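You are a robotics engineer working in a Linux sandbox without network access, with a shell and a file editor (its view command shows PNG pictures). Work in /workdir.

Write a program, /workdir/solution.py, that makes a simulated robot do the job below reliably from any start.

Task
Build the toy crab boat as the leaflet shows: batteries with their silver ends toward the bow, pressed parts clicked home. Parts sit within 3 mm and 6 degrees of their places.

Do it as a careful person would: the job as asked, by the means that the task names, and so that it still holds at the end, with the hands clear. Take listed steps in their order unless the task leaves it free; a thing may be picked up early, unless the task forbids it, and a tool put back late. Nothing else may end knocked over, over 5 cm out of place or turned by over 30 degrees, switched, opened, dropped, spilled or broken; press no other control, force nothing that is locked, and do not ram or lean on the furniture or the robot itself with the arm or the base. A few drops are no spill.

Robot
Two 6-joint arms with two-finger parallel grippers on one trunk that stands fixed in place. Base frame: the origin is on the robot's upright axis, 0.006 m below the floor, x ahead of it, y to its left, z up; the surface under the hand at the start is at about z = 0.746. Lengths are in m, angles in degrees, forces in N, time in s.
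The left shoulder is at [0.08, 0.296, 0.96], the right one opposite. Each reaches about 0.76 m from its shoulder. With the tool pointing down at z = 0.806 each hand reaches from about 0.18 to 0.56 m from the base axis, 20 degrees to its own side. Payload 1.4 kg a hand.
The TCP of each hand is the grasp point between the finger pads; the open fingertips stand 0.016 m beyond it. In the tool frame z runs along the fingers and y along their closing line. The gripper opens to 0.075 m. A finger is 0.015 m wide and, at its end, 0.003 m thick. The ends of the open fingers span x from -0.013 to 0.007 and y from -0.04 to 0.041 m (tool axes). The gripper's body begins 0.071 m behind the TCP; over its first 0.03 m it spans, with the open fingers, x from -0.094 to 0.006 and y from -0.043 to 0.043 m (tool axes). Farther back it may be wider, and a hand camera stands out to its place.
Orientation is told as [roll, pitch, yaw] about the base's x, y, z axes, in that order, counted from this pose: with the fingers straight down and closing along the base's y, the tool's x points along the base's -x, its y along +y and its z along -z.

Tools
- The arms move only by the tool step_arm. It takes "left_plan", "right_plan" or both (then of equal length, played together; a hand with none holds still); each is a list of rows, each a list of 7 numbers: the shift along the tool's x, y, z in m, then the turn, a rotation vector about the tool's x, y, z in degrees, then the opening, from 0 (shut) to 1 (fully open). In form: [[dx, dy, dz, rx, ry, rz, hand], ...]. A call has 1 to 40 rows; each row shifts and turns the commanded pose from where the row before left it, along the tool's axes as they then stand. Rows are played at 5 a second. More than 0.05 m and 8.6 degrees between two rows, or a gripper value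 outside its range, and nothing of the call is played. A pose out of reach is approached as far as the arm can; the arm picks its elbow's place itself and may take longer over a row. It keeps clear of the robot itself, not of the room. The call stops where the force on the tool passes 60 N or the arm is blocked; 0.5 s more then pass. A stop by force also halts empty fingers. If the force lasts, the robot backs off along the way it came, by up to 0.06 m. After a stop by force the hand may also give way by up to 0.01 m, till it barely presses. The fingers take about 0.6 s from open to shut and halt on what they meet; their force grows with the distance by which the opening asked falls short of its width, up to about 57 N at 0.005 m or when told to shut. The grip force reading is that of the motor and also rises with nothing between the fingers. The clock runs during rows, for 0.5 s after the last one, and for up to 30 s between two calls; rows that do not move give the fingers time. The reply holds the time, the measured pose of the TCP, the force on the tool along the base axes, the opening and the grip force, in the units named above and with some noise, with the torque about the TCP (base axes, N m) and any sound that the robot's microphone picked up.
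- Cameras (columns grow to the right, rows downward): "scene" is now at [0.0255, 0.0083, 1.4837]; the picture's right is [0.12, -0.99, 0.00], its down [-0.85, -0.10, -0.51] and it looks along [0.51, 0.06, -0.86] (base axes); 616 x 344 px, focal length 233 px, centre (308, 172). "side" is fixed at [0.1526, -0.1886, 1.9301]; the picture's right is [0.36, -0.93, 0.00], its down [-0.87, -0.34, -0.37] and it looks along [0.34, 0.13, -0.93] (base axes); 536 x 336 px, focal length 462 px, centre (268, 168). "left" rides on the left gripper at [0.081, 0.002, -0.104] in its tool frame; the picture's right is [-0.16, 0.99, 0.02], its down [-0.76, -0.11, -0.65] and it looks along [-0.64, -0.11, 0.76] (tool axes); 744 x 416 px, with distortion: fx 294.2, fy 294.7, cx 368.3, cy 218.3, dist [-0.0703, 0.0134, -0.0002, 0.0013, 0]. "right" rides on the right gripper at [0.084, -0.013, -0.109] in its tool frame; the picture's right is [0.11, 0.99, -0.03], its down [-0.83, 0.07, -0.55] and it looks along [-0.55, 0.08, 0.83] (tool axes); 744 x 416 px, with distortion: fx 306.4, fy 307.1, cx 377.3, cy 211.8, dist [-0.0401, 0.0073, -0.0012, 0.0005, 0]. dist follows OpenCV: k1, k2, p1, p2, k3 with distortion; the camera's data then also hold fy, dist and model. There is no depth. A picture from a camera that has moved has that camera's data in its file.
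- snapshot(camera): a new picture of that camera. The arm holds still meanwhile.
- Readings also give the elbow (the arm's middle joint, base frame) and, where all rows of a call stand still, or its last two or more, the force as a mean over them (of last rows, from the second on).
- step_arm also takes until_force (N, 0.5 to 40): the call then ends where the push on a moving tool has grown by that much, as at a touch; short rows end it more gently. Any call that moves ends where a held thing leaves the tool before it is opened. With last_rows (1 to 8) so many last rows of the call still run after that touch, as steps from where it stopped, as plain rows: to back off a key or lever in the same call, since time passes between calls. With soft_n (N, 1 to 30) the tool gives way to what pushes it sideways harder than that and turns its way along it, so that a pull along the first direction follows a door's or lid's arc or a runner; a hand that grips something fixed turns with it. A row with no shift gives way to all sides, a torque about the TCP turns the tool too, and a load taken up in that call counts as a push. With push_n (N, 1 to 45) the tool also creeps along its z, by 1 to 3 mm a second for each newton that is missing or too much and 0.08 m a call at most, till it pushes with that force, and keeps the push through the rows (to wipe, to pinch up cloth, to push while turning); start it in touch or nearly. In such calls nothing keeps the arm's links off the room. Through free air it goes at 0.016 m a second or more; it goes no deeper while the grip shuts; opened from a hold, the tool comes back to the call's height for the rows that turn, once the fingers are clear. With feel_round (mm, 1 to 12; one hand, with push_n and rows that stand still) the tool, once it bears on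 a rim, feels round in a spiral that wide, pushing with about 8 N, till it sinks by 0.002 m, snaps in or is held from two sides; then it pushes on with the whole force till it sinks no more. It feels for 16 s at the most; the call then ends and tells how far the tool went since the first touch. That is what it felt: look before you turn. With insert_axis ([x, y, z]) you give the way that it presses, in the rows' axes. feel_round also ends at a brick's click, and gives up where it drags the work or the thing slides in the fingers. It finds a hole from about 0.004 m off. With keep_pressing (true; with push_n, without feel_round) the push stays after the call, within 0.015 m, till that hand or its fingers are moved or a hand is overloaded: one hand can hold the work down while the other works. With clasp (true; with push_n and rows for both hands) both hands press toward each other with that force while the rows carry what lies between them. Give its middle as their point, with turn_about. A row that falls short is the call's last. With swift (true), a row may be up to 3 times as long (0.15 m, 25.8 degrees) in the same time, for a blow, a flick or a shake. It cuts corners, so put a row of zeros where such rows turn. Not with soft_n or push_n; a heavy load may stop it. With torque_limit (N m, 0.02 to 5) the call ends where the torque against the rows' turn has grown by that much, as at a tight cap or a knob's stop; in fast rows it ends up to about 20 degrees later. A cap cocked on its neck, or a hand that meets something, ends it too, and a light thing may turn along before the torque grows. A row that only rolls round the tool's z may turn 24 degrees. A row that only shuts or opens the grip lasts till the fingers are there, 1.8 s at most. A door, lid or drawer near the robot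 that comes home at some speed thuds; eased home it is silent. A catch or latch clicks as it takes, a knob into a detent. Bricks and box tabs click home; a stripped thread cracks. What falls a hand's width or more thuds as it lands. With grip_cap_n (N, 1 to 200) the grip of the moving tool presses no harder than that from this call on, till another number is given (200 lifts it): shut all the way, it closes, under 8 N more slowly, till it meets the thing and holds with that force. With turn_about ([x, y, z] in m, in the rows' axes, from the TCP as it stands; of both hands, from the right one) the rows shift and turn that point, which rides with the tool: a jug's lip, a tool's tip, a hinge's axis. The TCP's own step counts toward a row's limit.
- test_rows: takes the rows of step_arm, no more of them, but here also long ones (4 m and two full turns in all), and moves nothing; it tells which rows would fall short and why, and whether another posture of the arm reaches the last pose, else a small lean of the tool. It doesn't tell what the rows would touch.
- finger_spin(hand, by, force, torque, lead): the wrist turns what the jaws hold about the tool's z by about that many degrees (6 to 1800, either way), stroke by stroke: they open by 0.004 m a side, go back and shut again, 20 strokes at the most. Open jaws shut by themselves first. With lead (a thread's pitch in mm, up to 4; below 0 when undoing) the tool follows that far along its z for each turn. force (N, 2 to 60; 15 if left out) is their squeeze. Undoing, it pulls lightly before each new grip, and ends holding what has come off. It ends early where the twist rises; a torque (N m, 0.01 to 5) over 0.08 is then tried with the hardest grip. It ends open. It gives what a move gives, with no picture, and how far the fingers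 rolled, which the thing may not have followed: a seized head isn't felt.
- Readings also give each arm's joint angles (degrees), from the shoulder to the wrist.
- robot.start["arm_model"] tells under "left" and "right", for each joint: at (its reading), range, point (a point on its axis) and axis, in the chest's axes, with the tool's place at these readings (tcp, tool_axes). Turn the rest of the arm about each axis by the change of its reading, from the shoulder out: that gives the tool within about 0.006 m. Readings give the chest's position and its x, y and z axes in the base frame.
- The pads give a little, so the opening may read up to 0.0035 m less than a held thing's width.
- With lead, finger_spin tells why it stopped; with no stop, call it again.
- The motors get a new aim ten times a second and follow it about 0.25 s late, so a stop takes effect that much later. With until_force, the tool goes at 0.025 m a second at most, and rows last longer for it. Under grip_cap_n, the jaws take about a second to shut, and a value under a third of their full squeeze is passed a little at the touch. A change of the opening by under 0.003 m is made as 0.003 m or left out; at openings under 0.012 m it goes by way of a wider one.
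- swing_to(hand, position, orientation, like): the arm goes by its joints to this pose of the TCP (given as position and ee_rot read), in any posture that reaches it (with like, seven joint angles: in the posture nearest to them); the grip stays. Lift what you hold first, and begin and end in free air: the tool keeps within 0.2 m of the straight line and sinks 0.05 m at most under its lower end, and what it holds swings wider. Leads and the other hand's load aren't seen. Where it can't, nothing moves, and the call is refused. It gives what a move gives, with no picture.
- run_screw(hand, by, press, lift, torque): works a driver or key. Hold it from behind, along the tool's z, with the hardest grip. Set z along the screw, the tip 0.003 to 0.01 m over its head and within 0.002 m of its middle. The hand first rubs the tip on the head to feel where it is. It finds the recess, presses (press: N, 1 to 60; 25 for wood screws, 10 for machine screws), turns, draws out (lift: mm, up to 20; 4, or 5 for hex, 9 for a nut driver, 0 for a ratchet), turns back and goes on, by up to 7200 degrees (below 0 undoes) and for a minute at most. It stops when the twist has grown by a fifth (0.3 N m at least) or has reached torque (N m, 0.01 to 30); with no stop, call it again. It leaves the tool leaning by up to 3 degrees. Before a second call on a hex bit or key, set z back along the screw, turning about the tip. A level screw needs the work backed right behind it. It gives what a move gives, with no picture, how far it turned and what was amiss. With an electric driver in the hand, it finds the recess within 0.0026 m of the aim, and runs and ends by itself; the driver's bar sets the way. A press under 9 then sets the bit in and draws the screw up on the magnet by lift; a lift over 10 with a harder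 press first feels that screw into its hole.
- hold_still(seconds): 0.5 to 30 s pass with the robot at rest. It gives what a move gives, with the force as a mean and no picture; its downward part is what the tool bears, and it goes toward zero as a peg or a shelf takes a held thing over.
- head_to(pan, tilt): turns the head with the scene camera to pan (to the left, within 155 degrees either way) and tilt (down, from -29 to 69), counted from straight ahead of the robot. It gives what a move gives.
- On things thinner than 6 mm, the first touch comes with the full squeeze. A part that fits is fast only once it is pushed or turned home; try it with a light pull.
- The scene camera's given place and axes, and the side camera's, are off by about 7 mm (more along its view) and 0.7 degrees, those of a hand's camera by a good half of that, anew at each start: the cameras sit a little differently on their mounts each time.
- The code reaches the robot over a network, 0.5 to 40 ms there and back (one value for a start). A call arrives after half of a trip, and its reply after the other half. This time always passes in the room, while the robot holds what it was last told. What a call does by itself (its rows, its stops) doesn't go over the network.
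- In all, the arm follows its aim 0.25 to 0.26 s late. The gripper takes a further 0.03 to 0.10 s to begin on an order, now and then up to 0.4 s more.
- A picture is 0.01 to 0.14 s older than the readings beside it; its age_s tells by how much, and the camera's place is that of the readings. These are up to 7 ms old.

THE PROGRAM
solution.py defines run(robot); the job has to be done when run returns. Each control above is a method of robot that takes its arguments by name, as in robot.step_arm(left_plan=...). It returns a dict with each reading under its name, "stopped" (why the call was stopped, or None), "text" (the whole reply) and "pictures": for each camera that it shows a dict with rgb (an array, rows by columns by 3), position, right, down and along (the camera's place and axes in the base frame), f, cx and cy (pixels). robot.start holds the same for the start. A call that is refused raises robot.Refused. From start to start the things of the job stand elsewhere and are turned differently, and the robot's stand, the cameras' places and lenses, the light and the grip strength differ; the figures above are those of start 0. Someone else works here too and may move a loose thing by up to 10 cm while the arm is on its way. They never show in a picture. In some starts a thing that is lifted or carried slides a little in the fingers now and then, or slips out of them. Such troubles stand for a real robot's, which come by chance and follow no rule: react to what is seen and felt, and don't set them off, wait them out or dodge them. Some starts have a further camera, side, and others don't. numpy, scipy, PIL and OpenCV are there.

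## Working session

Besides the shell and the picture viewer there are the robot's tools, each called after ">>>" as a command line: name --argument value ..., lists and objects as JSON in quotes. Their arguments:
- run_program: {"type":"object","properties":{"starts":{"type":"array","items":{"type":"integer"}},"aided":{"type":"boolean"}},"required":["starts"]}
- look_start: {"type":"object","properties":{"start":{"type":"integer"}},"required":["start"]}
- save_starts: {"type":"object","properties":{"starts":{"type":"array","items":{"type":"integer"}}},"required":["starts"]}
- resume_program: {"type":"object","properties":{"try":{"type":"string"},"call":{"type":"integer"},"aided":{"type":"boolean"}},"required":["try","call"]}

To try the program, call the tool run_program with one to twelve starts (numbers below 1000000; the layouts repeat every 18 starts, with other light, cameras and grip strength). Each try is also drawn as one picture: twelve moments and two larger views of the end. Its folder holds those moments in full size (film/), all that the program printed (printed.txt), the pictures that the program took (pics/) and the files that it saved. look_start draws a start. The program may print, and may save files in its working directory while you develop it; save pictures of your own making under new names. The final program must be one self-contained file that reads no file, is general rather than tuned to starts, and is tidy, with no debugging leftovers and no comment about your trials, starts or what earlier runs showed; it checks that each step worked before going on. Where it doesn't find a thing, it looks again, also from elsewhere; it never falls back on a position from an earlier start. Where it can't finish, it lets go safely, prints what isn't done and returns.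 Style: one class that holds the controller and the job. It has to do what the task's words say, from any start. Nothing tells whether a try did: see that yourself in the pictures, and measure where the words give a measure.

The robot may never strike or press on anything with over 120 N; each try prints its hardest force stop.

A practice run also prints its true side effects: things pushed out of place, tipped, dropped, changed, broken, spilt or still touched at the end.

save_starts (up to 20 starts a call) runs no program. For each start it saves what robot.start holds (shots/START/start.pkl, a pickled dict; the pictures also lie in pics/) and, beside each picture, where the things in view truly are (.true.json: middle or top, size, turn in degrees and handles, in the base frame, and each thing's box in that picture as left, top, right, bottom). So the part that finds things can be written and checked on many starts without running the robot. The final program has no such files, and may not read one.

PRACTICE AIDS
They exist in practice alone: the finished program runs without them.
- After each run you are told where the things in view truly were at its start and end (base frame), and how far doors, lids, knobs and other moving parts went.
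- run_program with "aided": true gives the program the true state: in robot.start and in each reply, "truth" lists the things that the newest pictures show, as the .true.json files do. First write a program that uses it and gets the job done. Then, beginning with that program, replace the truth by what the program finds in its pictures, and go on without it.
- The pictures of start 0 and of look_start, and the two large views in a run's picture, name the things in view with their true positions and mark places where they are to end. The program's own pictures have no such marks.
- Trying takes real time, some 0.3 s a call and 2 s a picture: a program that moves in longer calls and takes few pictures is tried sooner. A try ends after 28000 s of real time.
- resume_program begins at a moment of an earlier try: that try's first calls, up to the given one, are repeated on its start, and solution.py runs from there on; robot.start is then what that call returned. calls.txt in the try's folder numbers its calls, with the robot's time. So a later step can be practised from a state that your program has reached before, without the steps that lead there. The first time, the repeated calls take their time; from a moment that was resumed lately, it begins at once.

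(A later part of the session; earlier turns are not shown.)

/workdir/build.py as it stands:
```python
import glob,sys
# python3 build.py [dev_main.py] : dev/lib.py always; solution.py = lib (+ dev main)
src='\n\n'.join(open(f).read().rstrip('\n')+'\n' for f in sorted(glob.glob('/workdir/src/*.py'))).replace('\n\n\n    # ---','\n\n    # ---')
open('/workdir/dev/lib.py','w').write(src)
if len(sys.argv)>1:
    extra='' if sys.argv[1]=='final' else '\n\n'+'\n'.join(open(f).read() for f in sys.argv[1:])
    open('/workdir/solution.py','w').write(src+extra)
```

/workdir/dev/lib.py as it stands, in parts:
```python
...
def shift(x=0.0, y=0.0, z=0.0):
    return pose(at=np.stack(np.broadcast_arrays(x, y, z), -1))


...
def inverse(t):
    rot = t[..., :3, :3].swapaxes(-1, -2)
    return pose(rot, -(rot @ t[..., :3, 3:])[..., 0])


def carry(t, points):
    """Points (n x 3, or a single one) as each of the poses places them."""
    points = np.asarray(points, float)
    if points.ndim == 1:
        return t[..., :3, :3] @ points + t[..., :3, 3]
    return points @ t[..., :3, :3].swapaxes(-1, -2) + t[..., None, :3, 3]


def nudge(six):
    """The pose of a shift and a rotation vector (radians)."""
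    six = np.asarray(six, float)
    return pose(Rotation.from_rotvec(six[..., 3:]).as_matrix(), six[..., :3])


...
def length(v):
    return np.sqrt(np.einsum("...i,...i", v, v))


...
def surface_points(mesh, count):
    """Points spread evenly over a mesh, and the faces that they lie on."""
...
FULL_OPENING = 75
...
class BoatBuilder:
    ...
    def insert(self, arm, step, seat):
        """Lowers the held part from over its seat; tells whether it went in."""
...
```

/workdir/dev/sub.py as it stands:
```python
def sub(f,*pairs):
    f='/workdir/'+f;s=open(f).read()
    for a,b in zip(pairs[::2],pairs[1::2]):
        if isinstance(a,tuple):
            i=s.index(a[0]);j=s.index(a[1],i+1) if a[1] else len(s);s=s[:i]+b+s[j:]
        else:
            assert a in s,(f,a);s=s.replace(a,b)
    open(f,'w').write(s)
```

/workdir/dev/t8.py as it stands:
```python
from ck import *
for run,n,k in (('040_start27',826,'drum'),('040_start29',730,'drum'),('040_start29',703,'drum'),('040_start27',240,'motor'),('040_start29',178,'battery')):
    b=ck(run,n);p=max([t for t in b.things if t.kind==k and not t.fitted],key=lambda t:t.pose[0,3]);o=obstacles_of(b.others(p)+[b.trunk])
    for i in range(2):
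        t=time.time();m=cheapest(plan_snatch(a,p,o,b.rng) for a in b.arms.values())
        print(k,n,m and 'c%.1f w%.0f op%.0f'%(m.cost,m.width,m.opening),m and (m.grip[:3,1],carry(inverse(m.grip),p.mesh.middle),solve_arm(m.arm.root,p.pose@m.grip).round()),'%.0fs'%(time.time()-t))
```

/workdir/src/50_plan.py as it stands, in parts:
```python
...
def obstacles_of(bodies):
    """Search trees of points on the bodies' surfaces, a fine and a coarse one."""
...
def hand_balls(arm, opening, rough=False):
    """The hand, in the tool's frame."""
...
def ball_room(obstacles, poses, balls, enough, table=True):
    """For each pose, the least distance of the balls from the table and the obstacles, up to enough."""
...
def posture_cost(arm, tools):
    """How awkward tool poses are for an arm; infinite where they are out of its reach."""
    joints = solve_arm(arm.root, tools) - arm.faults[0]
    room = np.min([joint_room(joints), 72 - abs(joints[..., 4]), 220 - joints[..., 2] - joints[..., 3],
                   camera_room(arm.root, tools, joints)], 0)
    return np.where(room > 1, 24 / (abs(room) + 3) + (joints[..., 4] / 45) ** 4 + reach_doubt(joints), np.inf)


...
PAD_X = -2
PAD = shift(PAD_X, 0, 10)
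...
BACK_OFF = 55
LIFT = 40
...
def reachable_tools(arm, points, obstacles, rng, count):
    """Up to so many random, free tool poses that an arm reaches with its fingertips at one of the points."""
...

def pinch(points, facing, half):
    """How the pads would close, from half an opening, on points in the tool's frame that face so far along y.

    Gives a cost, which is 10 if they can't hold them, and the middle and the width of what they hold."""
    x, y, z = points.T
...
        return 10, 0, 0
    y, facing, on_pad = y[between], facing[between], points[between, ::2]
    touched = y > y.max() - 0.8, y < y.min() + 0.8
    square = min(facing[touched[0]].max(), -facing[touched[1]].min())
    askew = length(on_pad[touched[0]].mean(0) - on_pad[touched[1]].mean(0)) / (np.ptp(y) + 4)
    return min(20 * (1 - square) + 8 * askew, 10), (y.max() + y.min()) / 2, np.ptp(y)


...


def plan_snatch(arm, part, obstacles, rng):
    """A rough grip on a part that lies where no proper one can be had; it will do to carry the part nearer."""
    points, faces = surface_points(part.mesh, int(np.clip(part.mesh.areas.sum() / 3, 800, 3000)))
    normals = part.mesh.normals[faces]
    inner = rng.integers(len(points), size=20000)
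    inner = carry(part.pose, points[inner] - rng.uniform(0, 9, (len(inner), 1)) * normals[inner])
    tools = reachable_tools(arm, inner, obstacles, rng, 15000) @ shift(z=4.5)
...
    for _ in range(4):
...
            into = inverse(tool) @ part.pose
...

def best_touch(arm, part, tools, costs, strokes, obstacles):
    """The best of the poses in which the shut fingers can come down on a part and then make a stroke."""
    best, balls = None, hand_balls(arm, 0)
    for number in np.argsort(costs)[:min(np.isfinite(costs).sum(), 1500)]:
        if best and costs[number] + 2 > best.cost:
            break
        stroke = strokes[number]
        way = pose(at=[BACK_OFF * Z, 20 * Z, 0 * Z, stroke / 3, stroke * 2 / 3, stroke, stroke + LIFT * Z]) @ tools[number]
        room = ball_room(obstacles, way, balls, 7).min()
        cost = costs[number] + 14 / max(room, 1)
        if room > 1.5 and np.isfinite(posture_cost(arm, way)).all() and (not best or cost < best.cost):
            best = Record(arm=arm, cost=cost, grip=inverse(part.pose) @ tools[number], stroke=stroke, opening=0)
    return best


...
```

```bash
cd /workdir && cat > /tmp/e1.py <<'EOF'
import sys;sys.path.insert(0,'/workdir/dev')
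from sub import sub
sub('src/50_plan.py',
('def pinch(points, facing, half):','def best_touch'),
'''def pinch(points, facing, half):
    """How the pads would close, from half an opening, on points in the tool's frame that face so far along y.

    Gives a cost, which is 10 if they can't hold them, and the middle and the width of what they hold."""
    x, y, z = points.T
    level = (abs(x - PAD_X) < 5) & (abs(z - 6) < 9)
    between = level & (abs(y) < half)
    if between.sum() < 8 or (level & (abs(abs(y) - half - 2) < 2)).any():
        return 10, 0, 0
    y, facing, on_pad = y[between], facing[between], points[between, ::2]
    touched = y > y.max() - 0.8, y < y.min() + 0.8
    square = min(facing[touched[0]].max(), -facing[touched[1]].min())
    askew = length(on_pad[touched[0]].mean(0) - on_pad[touched[1]].mean(0)) / (np.ptp(y) + 4)
    return min(20 * (1 - square) + 8 * askew, 10), (y.max() + y.min()) / 2, np.ptp(y)


def check_snatch(move, own, obstacles):
    """Adds to a rough grip's cost how awkward and how tight it is, with the best opening."""
    way, room, move.opening = np.array([*move.tool @ shift(z=[0, -8, -25, -BACK_OFF]), shift(z=LIFT) @ move.tool]), 1.5, 0
    for opening in np.minimum(move.width + np.array([10, 18, 28]), FULL_OPENING):
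        balls = hand_balls(move.arm, opening)
        least = ball_room(obstacles, way[:1], balls, 8)[0]
        if least > room:
            least = min(ball_room(obstacles, way, balls, 8).min(), ball_room(own, way[:-1], balls, 8).min())
        if least > room:
            room, move.opening = least, opening
    move.cost += posture_cost(move.arm, way).max() + 14 / room if move.opening else np.inf


def plan_snatch(arm, part, obstacles, rng):
    """A rough grip on a part that lies where no proper one can be had; it will do to carry the part nearer."""
    points, faces = surface_points(part.mesh, int(np.clip(part.mesh.areas.sum() / 3, 800, 3000)))
    normals = part.mesh.normals[faces]
    inner = rng.integers(len(points), size=20000)
    inner = carry(part.pose, points[inner] - rng.uniform(0, 9, (len(inner), 1)) * normals[inner])
    tools = reachable_tools(arm, inner, obstacles, rng, 15000) @ shift(z=4.5)
    own, good = obstacles_of([part]), []
    for _ in range(4):
        found, enough = [], len(good) + 60
        for tool, half in zip(tools, itertools.cycle((14, 25, 50))):
            into = inverse(tool) @ part.pose
            near, facing = carry(into, points), normals @ into[1, :3]
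            cost, middle, width = pinch(near, facing, half)
            if cost < 9 and width < 62:
                missed = np.array([pinch(near + 3 * way - middle * Y, facing, width / 2 + 9) for way in (X, -X, Z, -Z)])
                cost += missed[:, 0].sum() / 2 + np.minimum(abs(missed[:, 2] - width), 8).sum() / 4 + 8 * tool[2, 1] ** 2
                cost += length(carry(into, part.mesh.middle) - (PAD_X, middle, 8)) / 8
                found.append(Record(arm=arm, cost=cost, tool=tool @ shift(y=middle), centre=None, width=width))
        for move in sorted(found, key=lambda move: move.cost)[:2500]:
            if len(good) < enough:
                check_snatch(move, own, obstacles)
                good += [move] * int(np.isfinite(move.cost))
        good = sorted(good, key=lambda move: move.cost)[:30]
        if not good:
            return None
        tools = rng.choice([move.tool for move in good], 4000) @ PAD
        tools = tools @ nudge(rng.normal(size=(len(tools), 6)) * (2, 1, 2, 0.06, 0.06, 0.12)) @ inverse(PAD)
        tools = tools[np.isfinite(posture_cost(arm, tools))]
        tools = tools[ball_room(obstacles, tools, hand_balls(arm, 0, True), 1) > 0][:1500]
    good[0].grip = inverse(part.pose) @ good[0].tool
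    return good[0]


''')
EOF
python3 /tmp/e1.py && python3 build.py && cd dev && timeout 550 python3 t8.py
```

```text
drum 826 c12.8 w47 op57 (array([ 0.3,  1. , -0.1]), array([ 0.9, -2.8, 17. ]), array([ 9., 79., 41.,  7., -1.,  3.])) 8s
drum 826 c11.8 w47 op57 (array([ 0.3,  1. , -0.1]), array([-1.9, -2.9, 16.1]), array([10., 80., 40.,  8., -2.,  3.])) 8s
drum 730 c20.5 w16 op26 (array([-0.7,  0. , -0.7]), array([ 2.5,  0. , 16.9]), array([-18.,  80.,  43.,  10.,  12.,  88.])) 15s
drum 730 c20.2 w16 op26 (array([ 0.7, -0. ,  0.7]), array([-1.7,  0. , 16.9]), array([-21.,  82.,  39.,  14.,  -5., -90.])) 15s
drum 703 c16.6 w17 op27 (array([ 0.4, -0.1, -0.9]), array([-0. ,  0.3, 16.9]), array([-21.,  81.,  47.,  -3.,  25.,  71.])) 12s
drum 703 c16.9 w17 op27 (array([ 0.4, -0.1, -0.9]), array([-0.3,  0.2, 16.7]), array([-21.,  81.,  43.,   1.,  23.,  71.])) 11s
motor 240 None None 6s
motor 240 c12.6 w31 op41 (array([-1.,  0.,  0.]), array([-1.6,  6.4, 23.1]), array([-10.,  80.,  37.,  13.,  -7.,  -4.])) 8s
battery 178 None None 7s
battery 178 None None 7s
```

```bash
cd /workdir && cat src/60_control.py src/62_look.py
```

```text
# ---------------------------------------------------------------- the controller and the job

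PARKED = (40, -10, 90, 70, 0, 0)
FULL_OPENING = 75
PROBES = [[0 * X, *far * turn(Z, first + np.array([0, 180, 90, 270]))[:, :3, 0]]
          for far, first in ((0.7, 0), (1, 45), (1.4, 0), (1.9, 45))]
TWISTS = (1.5, 3, 4.5, -1.5, -3, -4.5, -6, 1.5, 3, 4.5, 6, 0)
SWINGS = [side * way for way in range(12, 90, 14) for side in (1, -1)]
SURVEY = [(45, 20, 100, 80, -35, 55), (10, 40, 60, 75, -40, 85), (40, -5, 105, 70, -30, 105), (10, 10, 110, 50, -35, 105),
          (-45, 20, 85, 80, 35, 100), (-30, 15, 115, -10, 30, 105), (-25, 25, 90, 0, -5, 55), (-45, 30, 65, 80, 0, 10),
          (-15, 25, 95, 80, 40, -55), (-50, 10, 115, 60, 45, -85), (-30, -5, 130, 30, 45, -95), (15, -15, 130, 35, 30, -110),
          (15, 35, 80, 50, 40, -105), (15, 45, 55, 70, 30, -110), (-25, 40, 40, 80, -10, -80), (10, 35, 60, 80, 0, 0)]


class BoatBuilder:
    """Surveys the table, then fetches and fits the parts in the leaflet's order."""

    def __init__(self, robot):
        self.robot, self.rng = robot, np.random.default_rng(0)
        self.arms = {hand: Record(hand=hand, faults=FAULT_MEAN, asked=FULL_OPENING, held=None, grasp=None)
                     for hand in SIDE}
        self.trunk, self.things = Record(mesh=TRUNK_MESH, pose=np.eye(4)), []
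        self.top, self.scale, self.clicks = None, 1.0, 0
        self.read(robot.start)
        for arm in self.arms.values():
            arm.aim, arm.extra_lead = arm.joints, np.zeros((2, 6))
            arm.lens = new_view(robot.start["pictures"][arm.hand])

    # ------------------------------------------------------------ talking to the robot

    def listen(self, reply):
        self.clicks += len(re.findall(r"heard:.*(?:click|snap)", reply["text"]))

    def read(self, reply):
        """Takes in a reply; the tool's pose sharpens the rounded joint angles."""
        self.reply = reply
        self.listen(reply)
        for hand, arm in self.arms.items():
            given, side = np.array(reply[hand + "_joint angles"]), SIDE[hand]
            joints = (given[[0, 1, 3, 4, 5, 6]] - (0, 0, 0, 0, 90, 0)) * (-side, 1, 1, 1, side, side)
            rot = Rotation.from_euler("xyz", reply[hand + "_ee_rot"], degrees=True).as_matrix() @ TOOL[:3, :3]
            frames = arm_frames(arm_root(hand), joints)
            off = np.r_[1000 * np.array(reply[hand + "_position"]) - frames[6, :3, 3],
                        six_of(pose(rot) @ inverse(frames[6]))[3:]]
            weight = np.repeat([1, 57], 3)
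            rows = jacobian(frames, frames[6, :3, 3]) * weight[:, None]
            arm.joints = joints + np.linalg.solve(rows.T @ rows + np.eye(6), rows.T @ (off * weight))
            arm.opening, arm.squeeze = 1000 * reply[hand + "_opening"], reply[hand + "_grasp_force"]
            arm.force = np.array(reply[hand + "_contact_force"])

    def call(self, control, **arguments):
        """Tells whether the robot took the call."""
        try:
            self.read(getattr(self.robot, control)(**arguments))
        except self.robot.Refused:
            return False
        return True

    def swing(self, arm, joints):
        """Goes by the joints through free air; afterwards the arm's aim, which drifts over many rows, is known again."""
        tool = tool_pose(arm_root(arm.hand), joints)
        angles = Rotation.from_matrix(tool[:3, :3] @ TOOL[:3, :3]).as_euler("xyz", degrees=True)
        taken = self.call("swing_to", hand=arm.hand, position=(tool[:3, 3] / 1000).tolist(), orientation=angles.tolist())
        arm.aim = np.array(joints, float) if taken else arm.aim

    def play(self, arm, aims, **options):
        """Gives the motors one aim after the other; tells whether all were played. A stop loses the aims of both arms."""
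        aims = in_steps(np.vstack([arm.aim, aims]), 45, 8)
        for first in range(0, len(aims), 40):
            chunk = np.vstack([arm.aim, aims[first:first + 40]])
            tools = tool_pose(arm_root(arm.hand), chunk)
            steps = six_of(inverse(tools[:-1]) @ tools[1:])
            rows = np.c_[steps[:, :3] / 1000, np.degrees(steps[:, 3:]), np.full(len(steps), arm.asked / FULL_OPENING)]
            if not self.call("step_arm", **{arm.hand + "_plan": rows.tolist()}, **options):
                return False
            arm.aim = chunk[-1]
            if self.reply["stopped"] or "out of reach" in self.reply["text"]:
                for one in (arm, self.other(arm)):
                    one.aim = np.clip(one.joints, JOINT_LOW, JOINT_HIGH)
                    self.swing(one, one.aim)
                return False
        return True

    # ------------------------------------------------------------ moving

    def other(self, arm):
        return next(one for one in self.arms.values() if one is not arm)

    def posture(self, arm):
        """Where the arm's links truly stand."""
        return true_joints(arm.joints, lean_of(arm.joints, arm.aim), arm.faults)

    def tool(self, arm):
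        return tool_pose(arm.root, self.posture(arm))

    def aims_for(self, arm, postures, ways):
        """The aims that bring the links to postures, with the joints sliding the given ways."""
        joints = 2 * postures - true_joints(postures, 0.9 * ways, arm.faults)
        return joints + friction_lead(joints, ways)

    def glide(self, arm, postures, pace=40, **options):
        """Goes through postures at so many millimetres a row, leading each joint by its friction."""
        way = in_steps(np.vstack([self.posture(arm), postures]), pace / 8, min(pace / 5, 7) / 8)
        gone = np.arange(4, len(way) - 5, 8).tolist() + [max(len(way) - back, 0) for back in (4, 1, 1, 1)]
        way = np.vstack([self.posture(arm), way[gone]])
        ways, sliding = [], np.clip((arm.aim - arm.joints) / abs(friction_lead(arm.joints, 1)), -1, 1)
        for change in np.diff(way, axis=0):
            sliding = np.clip(sliding + change / 0.15, -1, 1)
            ways.append(sliding)
        return self.play(arm, self.aims_for(arm, way[1:], np.array(ways)), **options)

    def slide(self, arm, tool, pace=12, **options):
        """Goes straight to a tool pose."""
        start = self.tool(arm)
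        tools = start @ nudge(np.linspace(0, 1, 7)[1:, None] * six_of(inverse(start) @ tool))
        postures = np.clip(solve_arm(arm.root, tools), JOINT_LOW - 2 + arm.faults[0], JOINT_HIGH + 2 + arm.faults[0])
        return self.glide(arm, postures, pace, **options)

    def obstacles(self, arm, *without):
        """What an arm has to keep clear of."""
        return obstacles_of(self.others(arm.held, *without) + [self.trunk] + self.bodies_of(self.other(arm)))

    def bodies_of(self, arm, own=False):
        return arm_bodies(arm_frames(arm.root, self.posture(arm)), arm.opening, arm.mount, own)

    def scene(self):
        return [thing for thing in self.things if thing.pose is not None]

    def travel(self, arm, goal):
        """Goes round the obstacles to a posture; tells whether it got there."""
        way = find_way(arm, self.obstacles(arm), self.posture(arm), goal, max(arm.opening, arm.asked), self.rng)
        if way is None or not self.glide(arm, np.repeat(way[1:], 8, 0)[:-7], 30 if arm.held else 40):
            return False
        self.swing(arm, arm.aim)
        return True

    def resting_aim(self, arm):
        """The aim nearest to the present one at which friction safely holds every joint."""
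        share = np.full(6, 0.6)
        share[2] = np.clip(1 - 2.6 * elbow_jitter(arm.joints), 0, 0.6)
        return arm.joints + np.clip(arm.aim - arm.joints, *(friction_lead(arm.joints, way) for way in (-share, share)))

    def settle(self, arm, target, offset, allowed, tries=10):
        """Steps single joints till the tool's pose times offset is at target.

        allowed weighs the miss (shift and turn along the room's axes) so that a length of one is near enough.
        Joints stick and then jump, so the set of them is moved that is likeliest to end close."""
        jitter = elbow_jitter(arm.joints)
        least, noise = np.array([.15, .45, 1.5 * jitter, .35, .1, .12]), np.array([.08, .2, jitter, .17, .07, .09])
        for attempt in range(tries + 1):
            frames = arm_frames(arm.root, self.posture(arm))
            now = frames[6] @ offset
            miss = allowed @ np.r_[target[:3, 3] - now[:3, 3], six_of(target @ inverse(now))[3:]]
            if length(miss) < 1 + 0.06 * attempt or attempt == tries:
                return length(miss)
            effect = allowed @ jacobian(frames, now[:3, 3])
            moving = np.array(list(itertools.product((0, 1), repeat=6))[1:])
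            steps = np.linalg.pinv(np.concatenate([effect * moving[:, None], np.tile(np.eye(6) / 4, (63, 1, 1))], 1))
            steps = moving * (steps[..., :len(miss)] @ miss)
            steps = np.sign(steps) * np.maximum(abs(steps), least)
            cost = length(steps @ effect.T - miss) ** 2 + moving @ (length(effect.T) * noise) ** 2 / 3 + length(steps) ** 2 / 8
            change, before = steps[cost.argmin()], arm.joints
            way, side = np.sign(change), ((change > 0).astype(int), np.arange(6))
            lead, rest = friction_lead(before, way), friction_lead(before, 0)
            kept = self.resting_aim(arm) - before
            aim = before + np.where(way, change + lead + way * arm.extra_lead[side], kept)
            if not self.play(arm, [before + np.where(way, (lead + rest) / 2, kept), aim, aim]):
                return np.inf
            short = np.clip(way * (before + change - arm.joints), -0.4, 0.4)
            arm.extra_lead[side] = np.clip(arm.extra_lead[side] + short * np.minimum(0.4, 0.07 / noise), -0.4, 0.8)
    # ------------------------------------------------------------ looking

    def snapshot(self, arm):
        """A picture from an arm's camera, with the state of both arms."""
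        reply = self.robot.snapshot(camera=arm.hand)
        self.listen(reply)
        view = new_view(reply["pictures"][arm.hand])
        view.hand, view.arms = arm.hand, dict(zip(self.arms, copies(self.arms.values())))
        return view

    def look(self, arm):
        """A picture from an arm's camera, with the pose that the calibrated arm gives it."""
        view = self.snapshot(arm)
        frames = arm_frames(arm.root, self.posture(arm))
        view.pose = frames[6] @ arm.mount
        outward = np.r_[unit((frames[3] - frames[1])[:3, 3]) @ view.pose[:3, :3], 0, 0, 0] * reach_doubt(arm.joints)
        view.slack = np.diag(np.repeat([0.7, 0.002], 3) ** 2) + np.outer(outward, outward)
        view.robot = [body for one in self.arms.values() for body in self.bodies_of(one, one is arm)]
        view.white, view.odds = arm.white, arm.odds
        return view

    def park(self, arm):
        """Takes an arm out of the way; the other one goes first if it has to."""
        for one in (arm, self.other(arm), arm):
            parked = mirrored(one.hand, PARKED)
            if not one.held and (abs(self.posture(one) - parked).max() < 6 or self.travel(one, parked)) and one is arm:
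                return

    def others(self, *without):
        return [thing for thing in self.scene() if not among(thing, without)]

    def look_at(self, points, part, count, distance, views=()):
        """Adds so many pictures of the points to the views, from different sides; the part hides nothing."""
        views = list(views)
        arm = min((arm for arm in self.arms.values() if not arm.held), key=lambda arm: length(points.mean(0) - arm.root[:3, 3]))
        arm.asked = 0
        self.park(self.other(arm))
        for _ in range(count):
            plan = plan_view(arm, points, self.others(part), self.obstacles(arm), [view.pose[:3, 3] for view in views],
                             distance, self.rng)
            if plan.posture is not None and self.travel(arm, plan.posture):
                views.append(self.look(arm))
        return views

    def close_views(self, part, views=()):
        """Makes up two close pictures of a part."""
        points = carry(part.pose, surface_points(part.mesh, 24)[0])
        return self.look_at(points, part, 2 - len(views), 120 + part.mesh.radius, views) if len(views) < 2 else views

    def spots_round(self, part, middle, reach, spacing):
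        """Places within reach of a point on which a part could lie."""
        spots = grid(middle - reach, middle + reach, spacing).reshape(-1, 3)
        spots = spots[inside(self.top, spots) > 0]
        spots[:, 2], owners = ground_under(spots, self.others(part))
        return spots[np.array([thing.kind != "leaflet" for thing in self.others(part)] + [True])[owners]]

    def search(self, part, views, middle, reach):
        """Seeks a part within reach of a point, however it may lie."""
        scene, spots = self.others(part), self.spots_round(part, middle, reach, 12 if part.kind in BIG else 4)
        for view in views:
            index_colours(view, self.top, scene)
        found = []
        for rests, count, lean in ((part.rests[:2], 8, 0), (part.rests, 20, 10)):
            if not found or found[0].score < 0.52:
                found += filter(None, [find_thing(views, part, spots, scene, rests, self.rng, count, lean)])
        return max(found, key=lambda one: one.score, default=None)

    def inspect(self, part, place):
        """Takes two close looks at a place where a part may lie, and fits the part to them."""
        part.pose = place
        views = self.close_views(part)
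        if (abs(carry(inverse(self.named("hull").pose), place[:3, 3])[:2]) < (230, 70)).all():
            self.see_boat(views, part)
        found = best_mimic(views, part, fitted(views, part, place, self.others(part), 4), self.others(part), 4)
        if found.score < 0.55:
            rival = self.search(part, views, carry(place, part.mesh.middle), 14)
            found = rival if rival and rival.score > found.score + 0.08 else found
        mistakable = part.kind == "ballast" or carry(found.pose, part.mesh.corners)[:, 2].min() > 3
        part.pose, part.sure = found.pose, found.score > (0.45 if mistakable else 0.36)
        return views

    def locate(self, part):
        """Looks where a part should be, then round that place, and at last all over the table."""
        place, views = part.pose, []
        middle = self.named("hull").pose[:3, 3] + 100 * X if place is None else carry(place, part.mesh.middle)
        if place is not None:
            views = self.inspect(part, place)
        cells = grid((300, -600), (750, 650), 200).reshape(-1, 3)
        for cell, reach in [(middle, 50), (middle, 140)] + [(cell, 120) for cell in cells[length(cells - middle).argsort()]]:
            spots = self.spots_round(part, cell, reach, reach / 6) + 6 * Z
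            if part.sure or len(spots) < 20:
                continue
            part.pose, views = place, views[-4:]
            for _ in range(1 if reach < 100 else 3):
                unseen = ~view_ranks(views[-2:], spots, self.others(part), 2).any(0) if views else []
                views = self.look_at(spots[unseen] if np.sum(unseen) > 8 else spots, part, 1, 130 + reach / 2, views)
            found = self.search(part, views, cell, reach)
            views += self.inspect(part, found.pose) if found else []
        part.pose = part.pose if part.sure else place
        return part.sure

    def see_boat(self, views, part):
        """Fits the boat, which slides on its slipway, to pictures that were taken for a part."""
        boat = [thing for thing in self.others(part) if thing.fitted]
        hull = boat[0]
        for _ in range(3):
            cameras, places, fits = [view.pose for view in views], np.array([thing.pose for thing in boat]), []
            for ahead in (0, -7, 7):
                place_all(views + boat, [*cameras, *pose(at=ahead * hull.pose[:3, 0]) @ places])
                movers = camera_movers(views) + [(boat, upright_spread(hull.pose, 4, 0.2, 0.2, 1))]
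                fit = fit_edges(views, self.scene() + [TABLE], boat, movers, (20, 12, 6), lights=LIGHTS)
                fits.append((fit.scores @ fit.counts / (fit.counts.sum() + 60), [one.pose for one in views + boat]))
            score, best = max(fits, key=lambda fit: fit[0])
            place_all(views + boat, best if score > 0.25 else [*cameras, *places])
            if apart(hull.pose, places[0])[0] < 4:
                break

    def refit(self, part, views, spread, base=None, held=False):
        """Fits a part to new pictures, and with it the boat, by the base that the part goes on.

        A held part rides with the first view."""
        bodies, movers = [part], camera_movers(views) + [([part], spread)]
        if held:
            movers[0][0].append(part)
        if base:
            bodies.append(base)
            boat = [thing for thing in self.others(part) if thing.fitted]
            movers.append((boat, upright_spread(boat[0].pose, 1, 0.3, 0.3, 0.5)))
        focus = None if part.kind in BIG else carry(part.pose, part.mesh.middle * (1, 1, 0))
        raised = carry(part.pose, part.mesh.corners)[:, 2].min() > 3
        reaches = (18, 10, 5, 3)[bool(base) or all(np.trace(view.slack) < 4 for view in views):]
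        return fit_edges(views, self.scene() + [TABLE], bodies, movers, reaches, focus=focus, lights=LIGHTS[:4 if raised else 1])

    def best_fit(self, part, views, guesses, base, held=False, more=(), enough=0):
        """Fits a part from each guess, which is a doubt, a pose and its spread, and from more while none is good enough.

        The part, the views and the boat stay as the best fit leaves them."""
        movers, fits = views + self.scene(), []
        before = [one.pose for one in movers]
        for doubt, place, spread in [*guesses, *more]:
            if len(fits) < len(guesses) or max(fit.score for fit in fits) < enough:
                place_all(movers + [part], before + [place])
                score = self.refit(part, views, spread, base, held).scores[0]
                fits.append(Record(score=score - doubt, doubt=doubt, places=[one.pose for one in movers]))
        best = max(fits, key=lambda fit: fit.score)
        place_all(movers, best.places)
        return best
```

```bash
cd /workdir && cat src/64_handle.py
```

```text
    # ------------------------------------------------------------ taking and leaving parts

    def set_fingers(self, arm, opening, **options):
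        arm.asked = opening
        self.play(arm, [arm.aim] * 4, **options)

    def holding(self, arm):
        """Whether the hand still has its part; keeps the part's pose up to date."""
        part = arm.held
        if part:
            part.pose = self.tool(arm) @ arm.grasp
            if arm.opening < min(arm.width - 4, 2.5):
                lowest = carry(part.pose, part.mesh.corners)[:, 2].min()
                part.pose = shift(z=ground_under(part.pose[None, :3, 3], self.others(part))[0][0] - lowest) @ part.pose
                part.sure, arm.held = False, None
        return bool(arm.held)

    def let_go(self, arm):
        """Opens the hand a little, then as wide as leaves it most room, and draws it back along its fingers."""
        self.holding(arm)
        arm.held = None
        way, obstacles = self.tool(arm) @ shift(z=[0, -8, -25, -BACK_OFF]), self.obstacles(arm)
        openings = np.clip(arm.width + np.array([24, 18, 12, 8, 5]), arm.opening + 5, FULL_OPENING)
        rooms = [ball_room(obstacles, way, hand_balls(arm, opening), 10, False).min() for opening in openings]
        self.set_fingers(arm, openings[-1])
        self.set_fingers(arm, openings[np.argmax(rooms)])
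        self.slide(arm, shift(z=2) @ self.tool(arm) @ shift(z=-BACK_OFF))

    def sight(self, arm, part):
        """Fits a part to a picture of the hand that is about to touch it, unless it is hidden there.

        Gives its pose as that arm reckons it, and how well it fits."""
        view, known = self.look(arm), part.pose
        reckoned = view.pose
        fit = self.refit(part, [view], upright_spread(known, 2, 0.7, 0.7, 4))
        if fit.counts[0] < 25:
            part.pose = known
            return known, 1
        return reckoned @ inverse(view.pose) @ part.pose, fit.scores[0]

    def reach(self, arm, tool, loose=1, pace=12):
        """Goes straight to a tool pose, and settles the pads there."""
        if apart(tool, self.tool(arm))[0] > 4:
            self.slide(arm, tool, pace)
        self.settle(arm, tool @ PAD, PAD, np.diag([1, 1, 0.6, 40, 40, 40]) / loose, 5)

    def approach(self, part, move, side):
        """Takes the hand to its place at a part from one side; gives the part's pose in the hand, or None."""
        arm, start = move.arm, part.pose
        self.park(self.other(arm))
        arm.asked = move.opening
        if not self.travel(arm, solve_arm(arm.root, pose(at=BACK_OFF * side) @ start @ move.grip)):
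            return None
        reckoned, score = self.sight(arm, part)
        far, turned = apart(part.pose @ move.grip, start @ move.grip)
        if score < 0.27 or far > 8 or turned > 12:
            part.pose, part.sure = start, False
            return None
        for back, loose in ((16, 2.5 if move.opening else 1.2), (0, 1), (0, 1)):
            if not back and reach_doubt(arm.joints) > 1:
                closer, score = self.sight(arm, part)
                reckoned = closer if 0.27 < score < 1 else reckoned
            self.reach(arm, pose(at=back * side) @ reckoned @ move.grip, loose)
        return inverse(self.tool(arm)) @ reckoned

    def pick(self, part, move):
        """Takes a part as planned and lifts it; tells whether the hand has it."""
        arm, grasp = move.arm, self.approach(part, move, -(part.pose @ move.grip)[:3, 2])
        if grasp is None:
            return False
        for squeeze in (7, 40):
            self.set_fingers(arm, 0, grip_cap_n=squeeze)
        if move.centre is not None:
            line, centre = grasp[:3, :3] @ move.grip[:3, 1], carry(grasp, move.centre)
            grasp = pose(at=centre * (1, 0, 1)) @ nudge([0, 0, 0, *np.cross(line, Y)]) @ pose(at=-centre) @ grasp
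        arm.held, arm.grasp, arm.first_grasp, arm.width, arm.match = part, grasp, grasp, move.width, 1
        if self.holding(arm) and (move.centre is None or -4.5 < arm.opening - move.width < 2.5):
            self.slide(arm, shift(z=LIFT) @ self.tool(arm))
            if self.holding(arm):
                return True
        part.sure = False
        self.let_go(arm)
        return False

    def see_grasp(self, arm, views, base=None):
        """Sees how the held part lies in the hand, whose own picture is the first; tells whether the part showed.

        A part that has slid between the pads is sought along them."""
        part, tool = arm.held, views[0].pose @ inverse(arm.mount)

        def guesses(doubt, grasps):
            return [(doubt, tool @ grasp, grasp_spread(part.mesh, grasp) / (1 if doubt else 5)) for grasp in grasps]

        likely = guesses(0, [arm.first_grasp]) + guesses(0.05, [arm.grasp])
        if base and arm.match == 1:
            likely += guesses(0.12, arm.grasp @ part.mimics)
        slides = PAD @ nudge(self.rng.normal(size=(20, 6)) * (4, 0, 4, 0, 0.2, 0)) @ inverse(PAD) @ arm.grasp
        fit = self.best_fit(part, views, likely, base, True, guesses(0.12, slides), np.clip(0.8 * arm.match, 0.2, 0.3))
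        arm.grasp, arm.match = arm.mount @ inverse(views[0].pose) @ part.pose, fit.score
        arm.first_grasp = arm.grasp if fit.doubt else arm.first_grasp
        return fit.score > 0.15

    def push(self, arm, point, forces, aim=None):
        """Leans on a point that the hand touches with one force after the other, on top of an aim."""
        levers = np.degrees(jacobian(arm_frames(arm.root, self.posture(arm)), point)[:3]) / 1000
        aims = (arm.joints if aim is None else aim) + np.array(forces) @ levers / STIFFNESS
        allowed = apart(tool_pose(arm.root, aims), tool_pose(arm.root, arm.joints))[0] < MOST_LEAD
        return self.play(arm, np.clip([arm.aim, *aims[allowed]], JOINT_LOW - 3, JOINT_HIGH + 3))

    def set_down(self, arm, goal):
        """Puts the held part on the table."""
        part = arm.held
        if self.travel(arm, solve_arm(arm.root, shift(z=LIFT) @ goal @ inverse(arm.grasp))) and self.holding(arm):
            planned = goal @ inverse(arm.grasp)
            self.see_grasp(arm, [self.look(arm)])
            if apart(planned @ arm.grasp, goal)[1] > 8:
                goal = shift(z=-carry(planned @ arm.grasp, part.mesh.corners)[:, 2].min()) @ planned @ arm.grasp
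            self.slide(arm, shift(z=5) @ goal @ inverse(arm.grasp))
            self.settle(arm, shift(z=5) @ goal, arm.grasp, np.diag([.2, .2, .4, 50, 50, 10]), 4)
            self.slide(arm, shift(z=-2) @ goal @ inverse(arm.grasp), 4)
            self.push(arm, goal[:3, 3], [0 * Z])
            if self.holding(arm):
                self.let_go(arm)
                part.pose = levelled(part, part.pose)

    def rake(self, part, move):
        """Slides a part over the table with the shut fingers."""
        arm = move.arm
        if self.approach(part, move, Z) is not None:
            tools = pose(at=np.linspace(0, move.stroke, 8) - 7 * Z) @ self.tool(arm)
            self.glide(arm, solve_arm(arm.root, tools), 3)
            self.slide(arm, shift(z=LIFT) @ self.tool(arm))
            part.pose, part.sure = pose(at=0.3 * move.stroke) @ part.pose, False

    # ------------------------------------------------------------ putting parts in

    def line_up(self, arm, step):
        """Sees the held part and its seat with both cameras; gives the seat as this arm reckons it, or None."""
        views = [self.look(arm), self.look(self.other(arm))]
        reckoned = views[0].pose
        if not self.holding(arm):
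            return None
        self.see_boat(views, arm.held)
        seen, seat = self.see_grasp(arm, views, self.named(step.base)), self.seat_of(arm.held, step)
        return reckoned @ inverse(views[0].pose) @ seat if seen and apart(seat, arm.held.pose)[1] < 25 else None

    def shoulder_arc(self, arm, point, rise):
        """The turn of the shoulder that raises a point by so much: its degrees and its pose."""
        frames = arm_frames(arm.root, self.posture(arm))
        degrees = rise / jacobian(frames, point)[2, 1]
        return degrees, frames[1] @ turn(Y, degrees) @ inverse(frames[1])

    def hover(self, arm, mouth, loose):
        """Settles the held part where the shoulder alone will take it down into its seat's mouth."""
        over = self.shoulder_arc(arm, mouth[:3, 3], 5)[1] @ mouth
        drift = (over - mouth)[:2, 3] / 5
        swing = np.clip(arm.held.mesh.radius * (arm.held.kind != "mast"), 15, 120) / 0.5
        allowed = np.diag([1 / 0.4, 1 / 0.4, 1 / 2.5, max(swing / 3, 30), max(swing / 3, 30), swing]) / loose
        allowed[:2, 2] = -drift * allowed[0, 0]
        return self.settle(arm, over, arm.grasp, allowed)

    def height_over(self, arm, seat):
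        return (self.tool(arm) @ arm.grasp - seat)[2, 3]

    def bow(self, arm, point, rise):
        """Raises or lowers a point by the shoulder alone, so that the other joints stay stuck where they are."""
        shoulder, degrees = np.eye(6)[1], self.shoulder_arc(arm, point, rise)[0]
        lead = friction_lead(arm.joints, np.sign(degrees))[1]
        start = self.resting_aim(arm) * (1 - shoulder) + arm.joints * shoulder
        self.play(arm, start + np.outer(lead + degrees * np.array([0, .25, .5, .75, 1, 1]), shoulder))

    def twist_in(self, arm, seat):
        """Lowers the deck and twists it to and fro till it has sunk over both its pegs; tells whether it has."""
        self.bow(arm, seat[:3, 3], -self.height_over(arm, seat))
        aim, wrist, last = arm.aim, np.eye(6)[5], 0
        for twist in (0, *TWISTS):
            if self.height_over(arm, seat) > 2.5:
                self.push(arm, seat[:3, 3], -2 * Z, aim + np.outer([*np.linspace(last, twist, 4), twist], wrist))
                last = twist
        self.play(arm, [np.where(wrist, arm.joints, aim)])
        return self.height_over(arm, seat) < 3.4

    def insert(self, arm, step, seat):
        """Lowers the held part from over its seat; tells whether it went in."""
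        if step.kind == "deck":
            return self.twist_in(arm, seat) or self.clicks > 0
        entry, point = step.entry * self.scale, seat[:3, 3]
        self.bow(arm, point, entry - 4 - self.height_over(arm, seat))
        if self.height_over(arm, seat) > entry - 2:
            self.push(arm, point, np.outer([1, 2, 2], -Z), arm.aim)
        if step.drop + 2 < self.height_over(arm, seat) < entry - 1.5:
            self.slide(arm, shift(z=step.drop - self.height_over(arm, seat)) @ self.tool(arm), 3)
        if step.drop + 1 < self.height_over(arm, seat) < entry - 1.5 and not len(step.press):
            self.press_home(arm, (3,))
        return self.height_over(arm, seat) < entry - 1.5 or self.clicks > 0

    def press_home(self, arm, forces):
        """Presses down harder and harder, leaning a little the hand's way, till something clicks."""
        frames = arm_frames(arm.root, self.posture(arm))
        point = carry(frames[6], FINGERTIP)
        lean = unit(point - frames[3, :3, 3]) * (1, 1, 0)
        way, aim, last = lean * min(1, 0.18 / length(lean)) - Z, arm.aim, 0
        for force in forces:
            if not self.clicks:
                if not self.push(arm, point, np.outer([*np.linspace(last, force, 4)[1:], force], way), aim):
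                    return
                last = force
        self.push(arm, point, np.outer(np.linspace(last, 0, 5)[1:], way), aim)

    def watch(self, arm, goal, entry, eyes):
        """Takes the other hand's camera to where it sees the held part go to its goal, and adds that place to the eyes."""
        part, watcher, tool = arm.held, self.other(arm), goal @ inverse(arm.grasp)
        worker = [arm_bodies(arm_frames(arm.root, solve_arm(arm.root, place)), arm.opening, arm.mount, False)
                  for place in (shift(z=entry) @ tool, tool, tool @ shift(z=-BACK_OFF))]
        points = carry(shift(z=[0, entry + 5]) @ goal, surface_points(part.mesh, 40)[0]).reshape(-1, 3)
        watcher.asked = 0
        obstacles = obstacles_of(sum(worker, self.scene() + [self.trunk]))
        for _ in range(3):
            plan = plan_view(watcher, points, self.others(part) + worker[0], obstacles,
                             [(tool @ arm.mount)[:3, 3]] + eyes[-1:], 130 + 80 * (part.kind in BIG), self.rng)
            if plan.posture is not None and self.travel(watcher, plan.posture):
                eyes.append((self.tool(watcher) @ watcher.mount)[:3, 3])
                return
            self.park(watcher)

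    def thread(self, arm, step, goal):
        """Lines the held part up and lowers it, again and again a little aside, till it goes in.

        Gives how high over its seat it has come to rest, or None."""
        entry, obstacles, eyes, miss = step.entry * self.scale, obstacles_of(self.others(arm.held)), [], 0
        for attempt, asides in enumerate(PROBES):
            if (attempt % 2 == 0 or np.isinf(miss)) and self.holding(arm):
                self.watch(arm, goal, entry, eyes)
            for loose in (2, 1, 1, 1)[attempt > 0:]:
                seat, was = self.line_up(arm, step), self.tool(arm)
                if seat is None or not self.fits_in(arm, shift(z=step.drop + np.array([2, entry])) @ seat, obstacles):
                    return None
                mouth = shift(z=entry - 0.5) @ seat
                miss = self.hover(arm, mouth, loose)
                if np.isinf(miss) or loose == 1 and miss < 2 and apart(was, self.tool(arm))[0] * reach_doubt(arm.joints) < 4:
                    break
            for aside in asides @ self.named("hull").pose[:3, :3].T:
                miss = self.hover(arm, pose(at=aside) @ mouth, 1) if aside.any() else miss
                if np.isinf(miss) or not self.holding(arm):
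                    break
                if self.insert(arm, step, seat):
                    return self.height_over(arm, seat) if self.holding(arm) else None
                self.bow(arm, seat[:3, 3], 5)
        return None

    def seat(self, part, step, move):
        """Takes the held part to its seat, with the other hand's camera watching, and puts it in."""
        arm, entry, goal = move.arm, step.entry * self.scale, shift(z=-step.drop) @ move.goal
        if not (self.travel(arm, solve_arm(arm.root, shift(z=entry + 25) @ move.goal @ move.grip)) and self.holding(arm)):
            return
        self.slide(arm, shift(z=entry + 14) @ goal @ inverse(arm.grasp))
        height = self.thread(arm, step, goal)
        if height is None:
            self.slide(arm, shift(z=20) @ self.tool(arm))
            self.park(self.other(arm))
            return
        eyes = [arm, self.other(arm)]
        if len(step.press) and not self.clicks:
            self.park(eyes.pop())
            self.press_home(arm, (3, 7, 12, 18) + (26, 34, 42) * (part.kind in BIG))
        self.push(arm, goal[:3, 3], [-Z])
        self.let_go(arm)
        self.check_seat(part, step, [self.look(one) for one in eyes], height > step.drop + 0.5)

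    def fits_in(self, arm, places, obstacles):
        """Whether the hand reaches, and has room, with its part in all of these places."""
        tools = places @ inverse(arm.grasp)
        return (joint_room(solve_arm(arm.root, tools) - arm.faults[0]).min() > -1
                and ball_room(obstacles, tools, hand_balls(arm, arm.opening), 1).min() > -1)

    def tamp(self, part, step):
        """Presses a part that lies in its seat with the shut fingers, till it clicks."""
        for point in self.scale * step.press:
            if part.clicked or not self.engaged(part, step):
                return
            point = carry(inverse(self.seat_of(part, step)) @ self.goal_of(step), point)
            obstacles = obstacles_of(self.scene() + [self.trunk])
            move = cheapest(plan_tamp(arm, part, point, obstacles, self.rng) for arm in self.arms.values())
            if move:
                if self.approach(part, move, Z) is not None:
                    self.bow(move.arm, carry(part.pose, point), -5)
                    self.press_home(move.arm, (4, 10, 17, 25, 33, 40, 47))
                    self.slide(move.arm, shift(z=BACK_OFF) @ self.tool(move.arm))
                self.check_seat(part, step, [self.look(move.arm)])

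    def swivel(self, part, step):
        """Turns a part on its peg: the fingers lead it loosely by a flat and then shut on it; tells whether they could."""
        flat = Record(twins=AS_IT_IS, axis=None, grips=grips_of(part, self.scale, self.arms["left"], FLATS))
        obstacles = obstacles_of(self.others(part) + [self.trunk])
        for share in (1, 0.5):
            goal = part.pose @ turn(Z, share * heading((inverse(part.pose) @ self.seat_of(part, step))[:3, 0]))
            move = best_move(self.arms.values(), flat, part.pose, goal[None], 0, obstacles)
            grasp = self.approach(part, move, -(part.pose @ move.grip)[:3, 2]) if move else None
            if grasp is not None:
                arm, swing = move.arm, turn(Z, heading((inverse(part.pose) @ goal)[:3, 0]))
                tool, arm.width, part.pose = self.tool(arm) @ grasp @ swing @ move.grip, move.width, part.pose @ swing
                self.set_fingers(arm, move.width + 8)
                self.reach(arm, tool, 0.7, 4)
                self.set_fingers(arm, 0, grip_cap_n=10)
                self.let_go(arm)
                self.check_seat(part, step, [self.look(arm)])
                return True
        return False

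    def check_seat(self, part, step, views=(), felt_high=False):
        """Sees how a part lies at its seat; it counts as seated unless another pose fits the pictures clearly better."""
        part.clicked = len(step.press) > 0 and self.clicks > 0
        views = views if part.clicked else self.close_views(part, views)
        self.see_boat(views, part)
        seat, swivels = self.seat_of(part, step), part.kind in FLATS
        snug, loose = (upright_spread(seat, *spread) + swivel_spread(part.mesh, 0 * Z, Z, 8 * swivels)
                       for spread in ((0.5, 0.4, 0.5, 1), (2, 3, 6, 6)))
        guesses = [(0, seat, snug)] + [(0.02, seat @ turn(Z, way), snug) for way in SWINGS if swivels]
        if not part.clicked:
            goal = self.goal_of(step)
            guesses += [(0.07, shift(z=rise) @ seat, loose) for rise in (0, step.entry / 2)]
            guesses += [(-0.02 if felt_high else 0.02, place @ inverse(goal) @ seat, 4 * snug)
                        for place in goal @ cocked(part, step.entry)]
        part.sure = self.best_fit(part, views, guesses, self.named(step.base)).score > 0.25 or part.clicked
        part.pose = self.seat_of(part, step) if part.clicked else part.pose
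```

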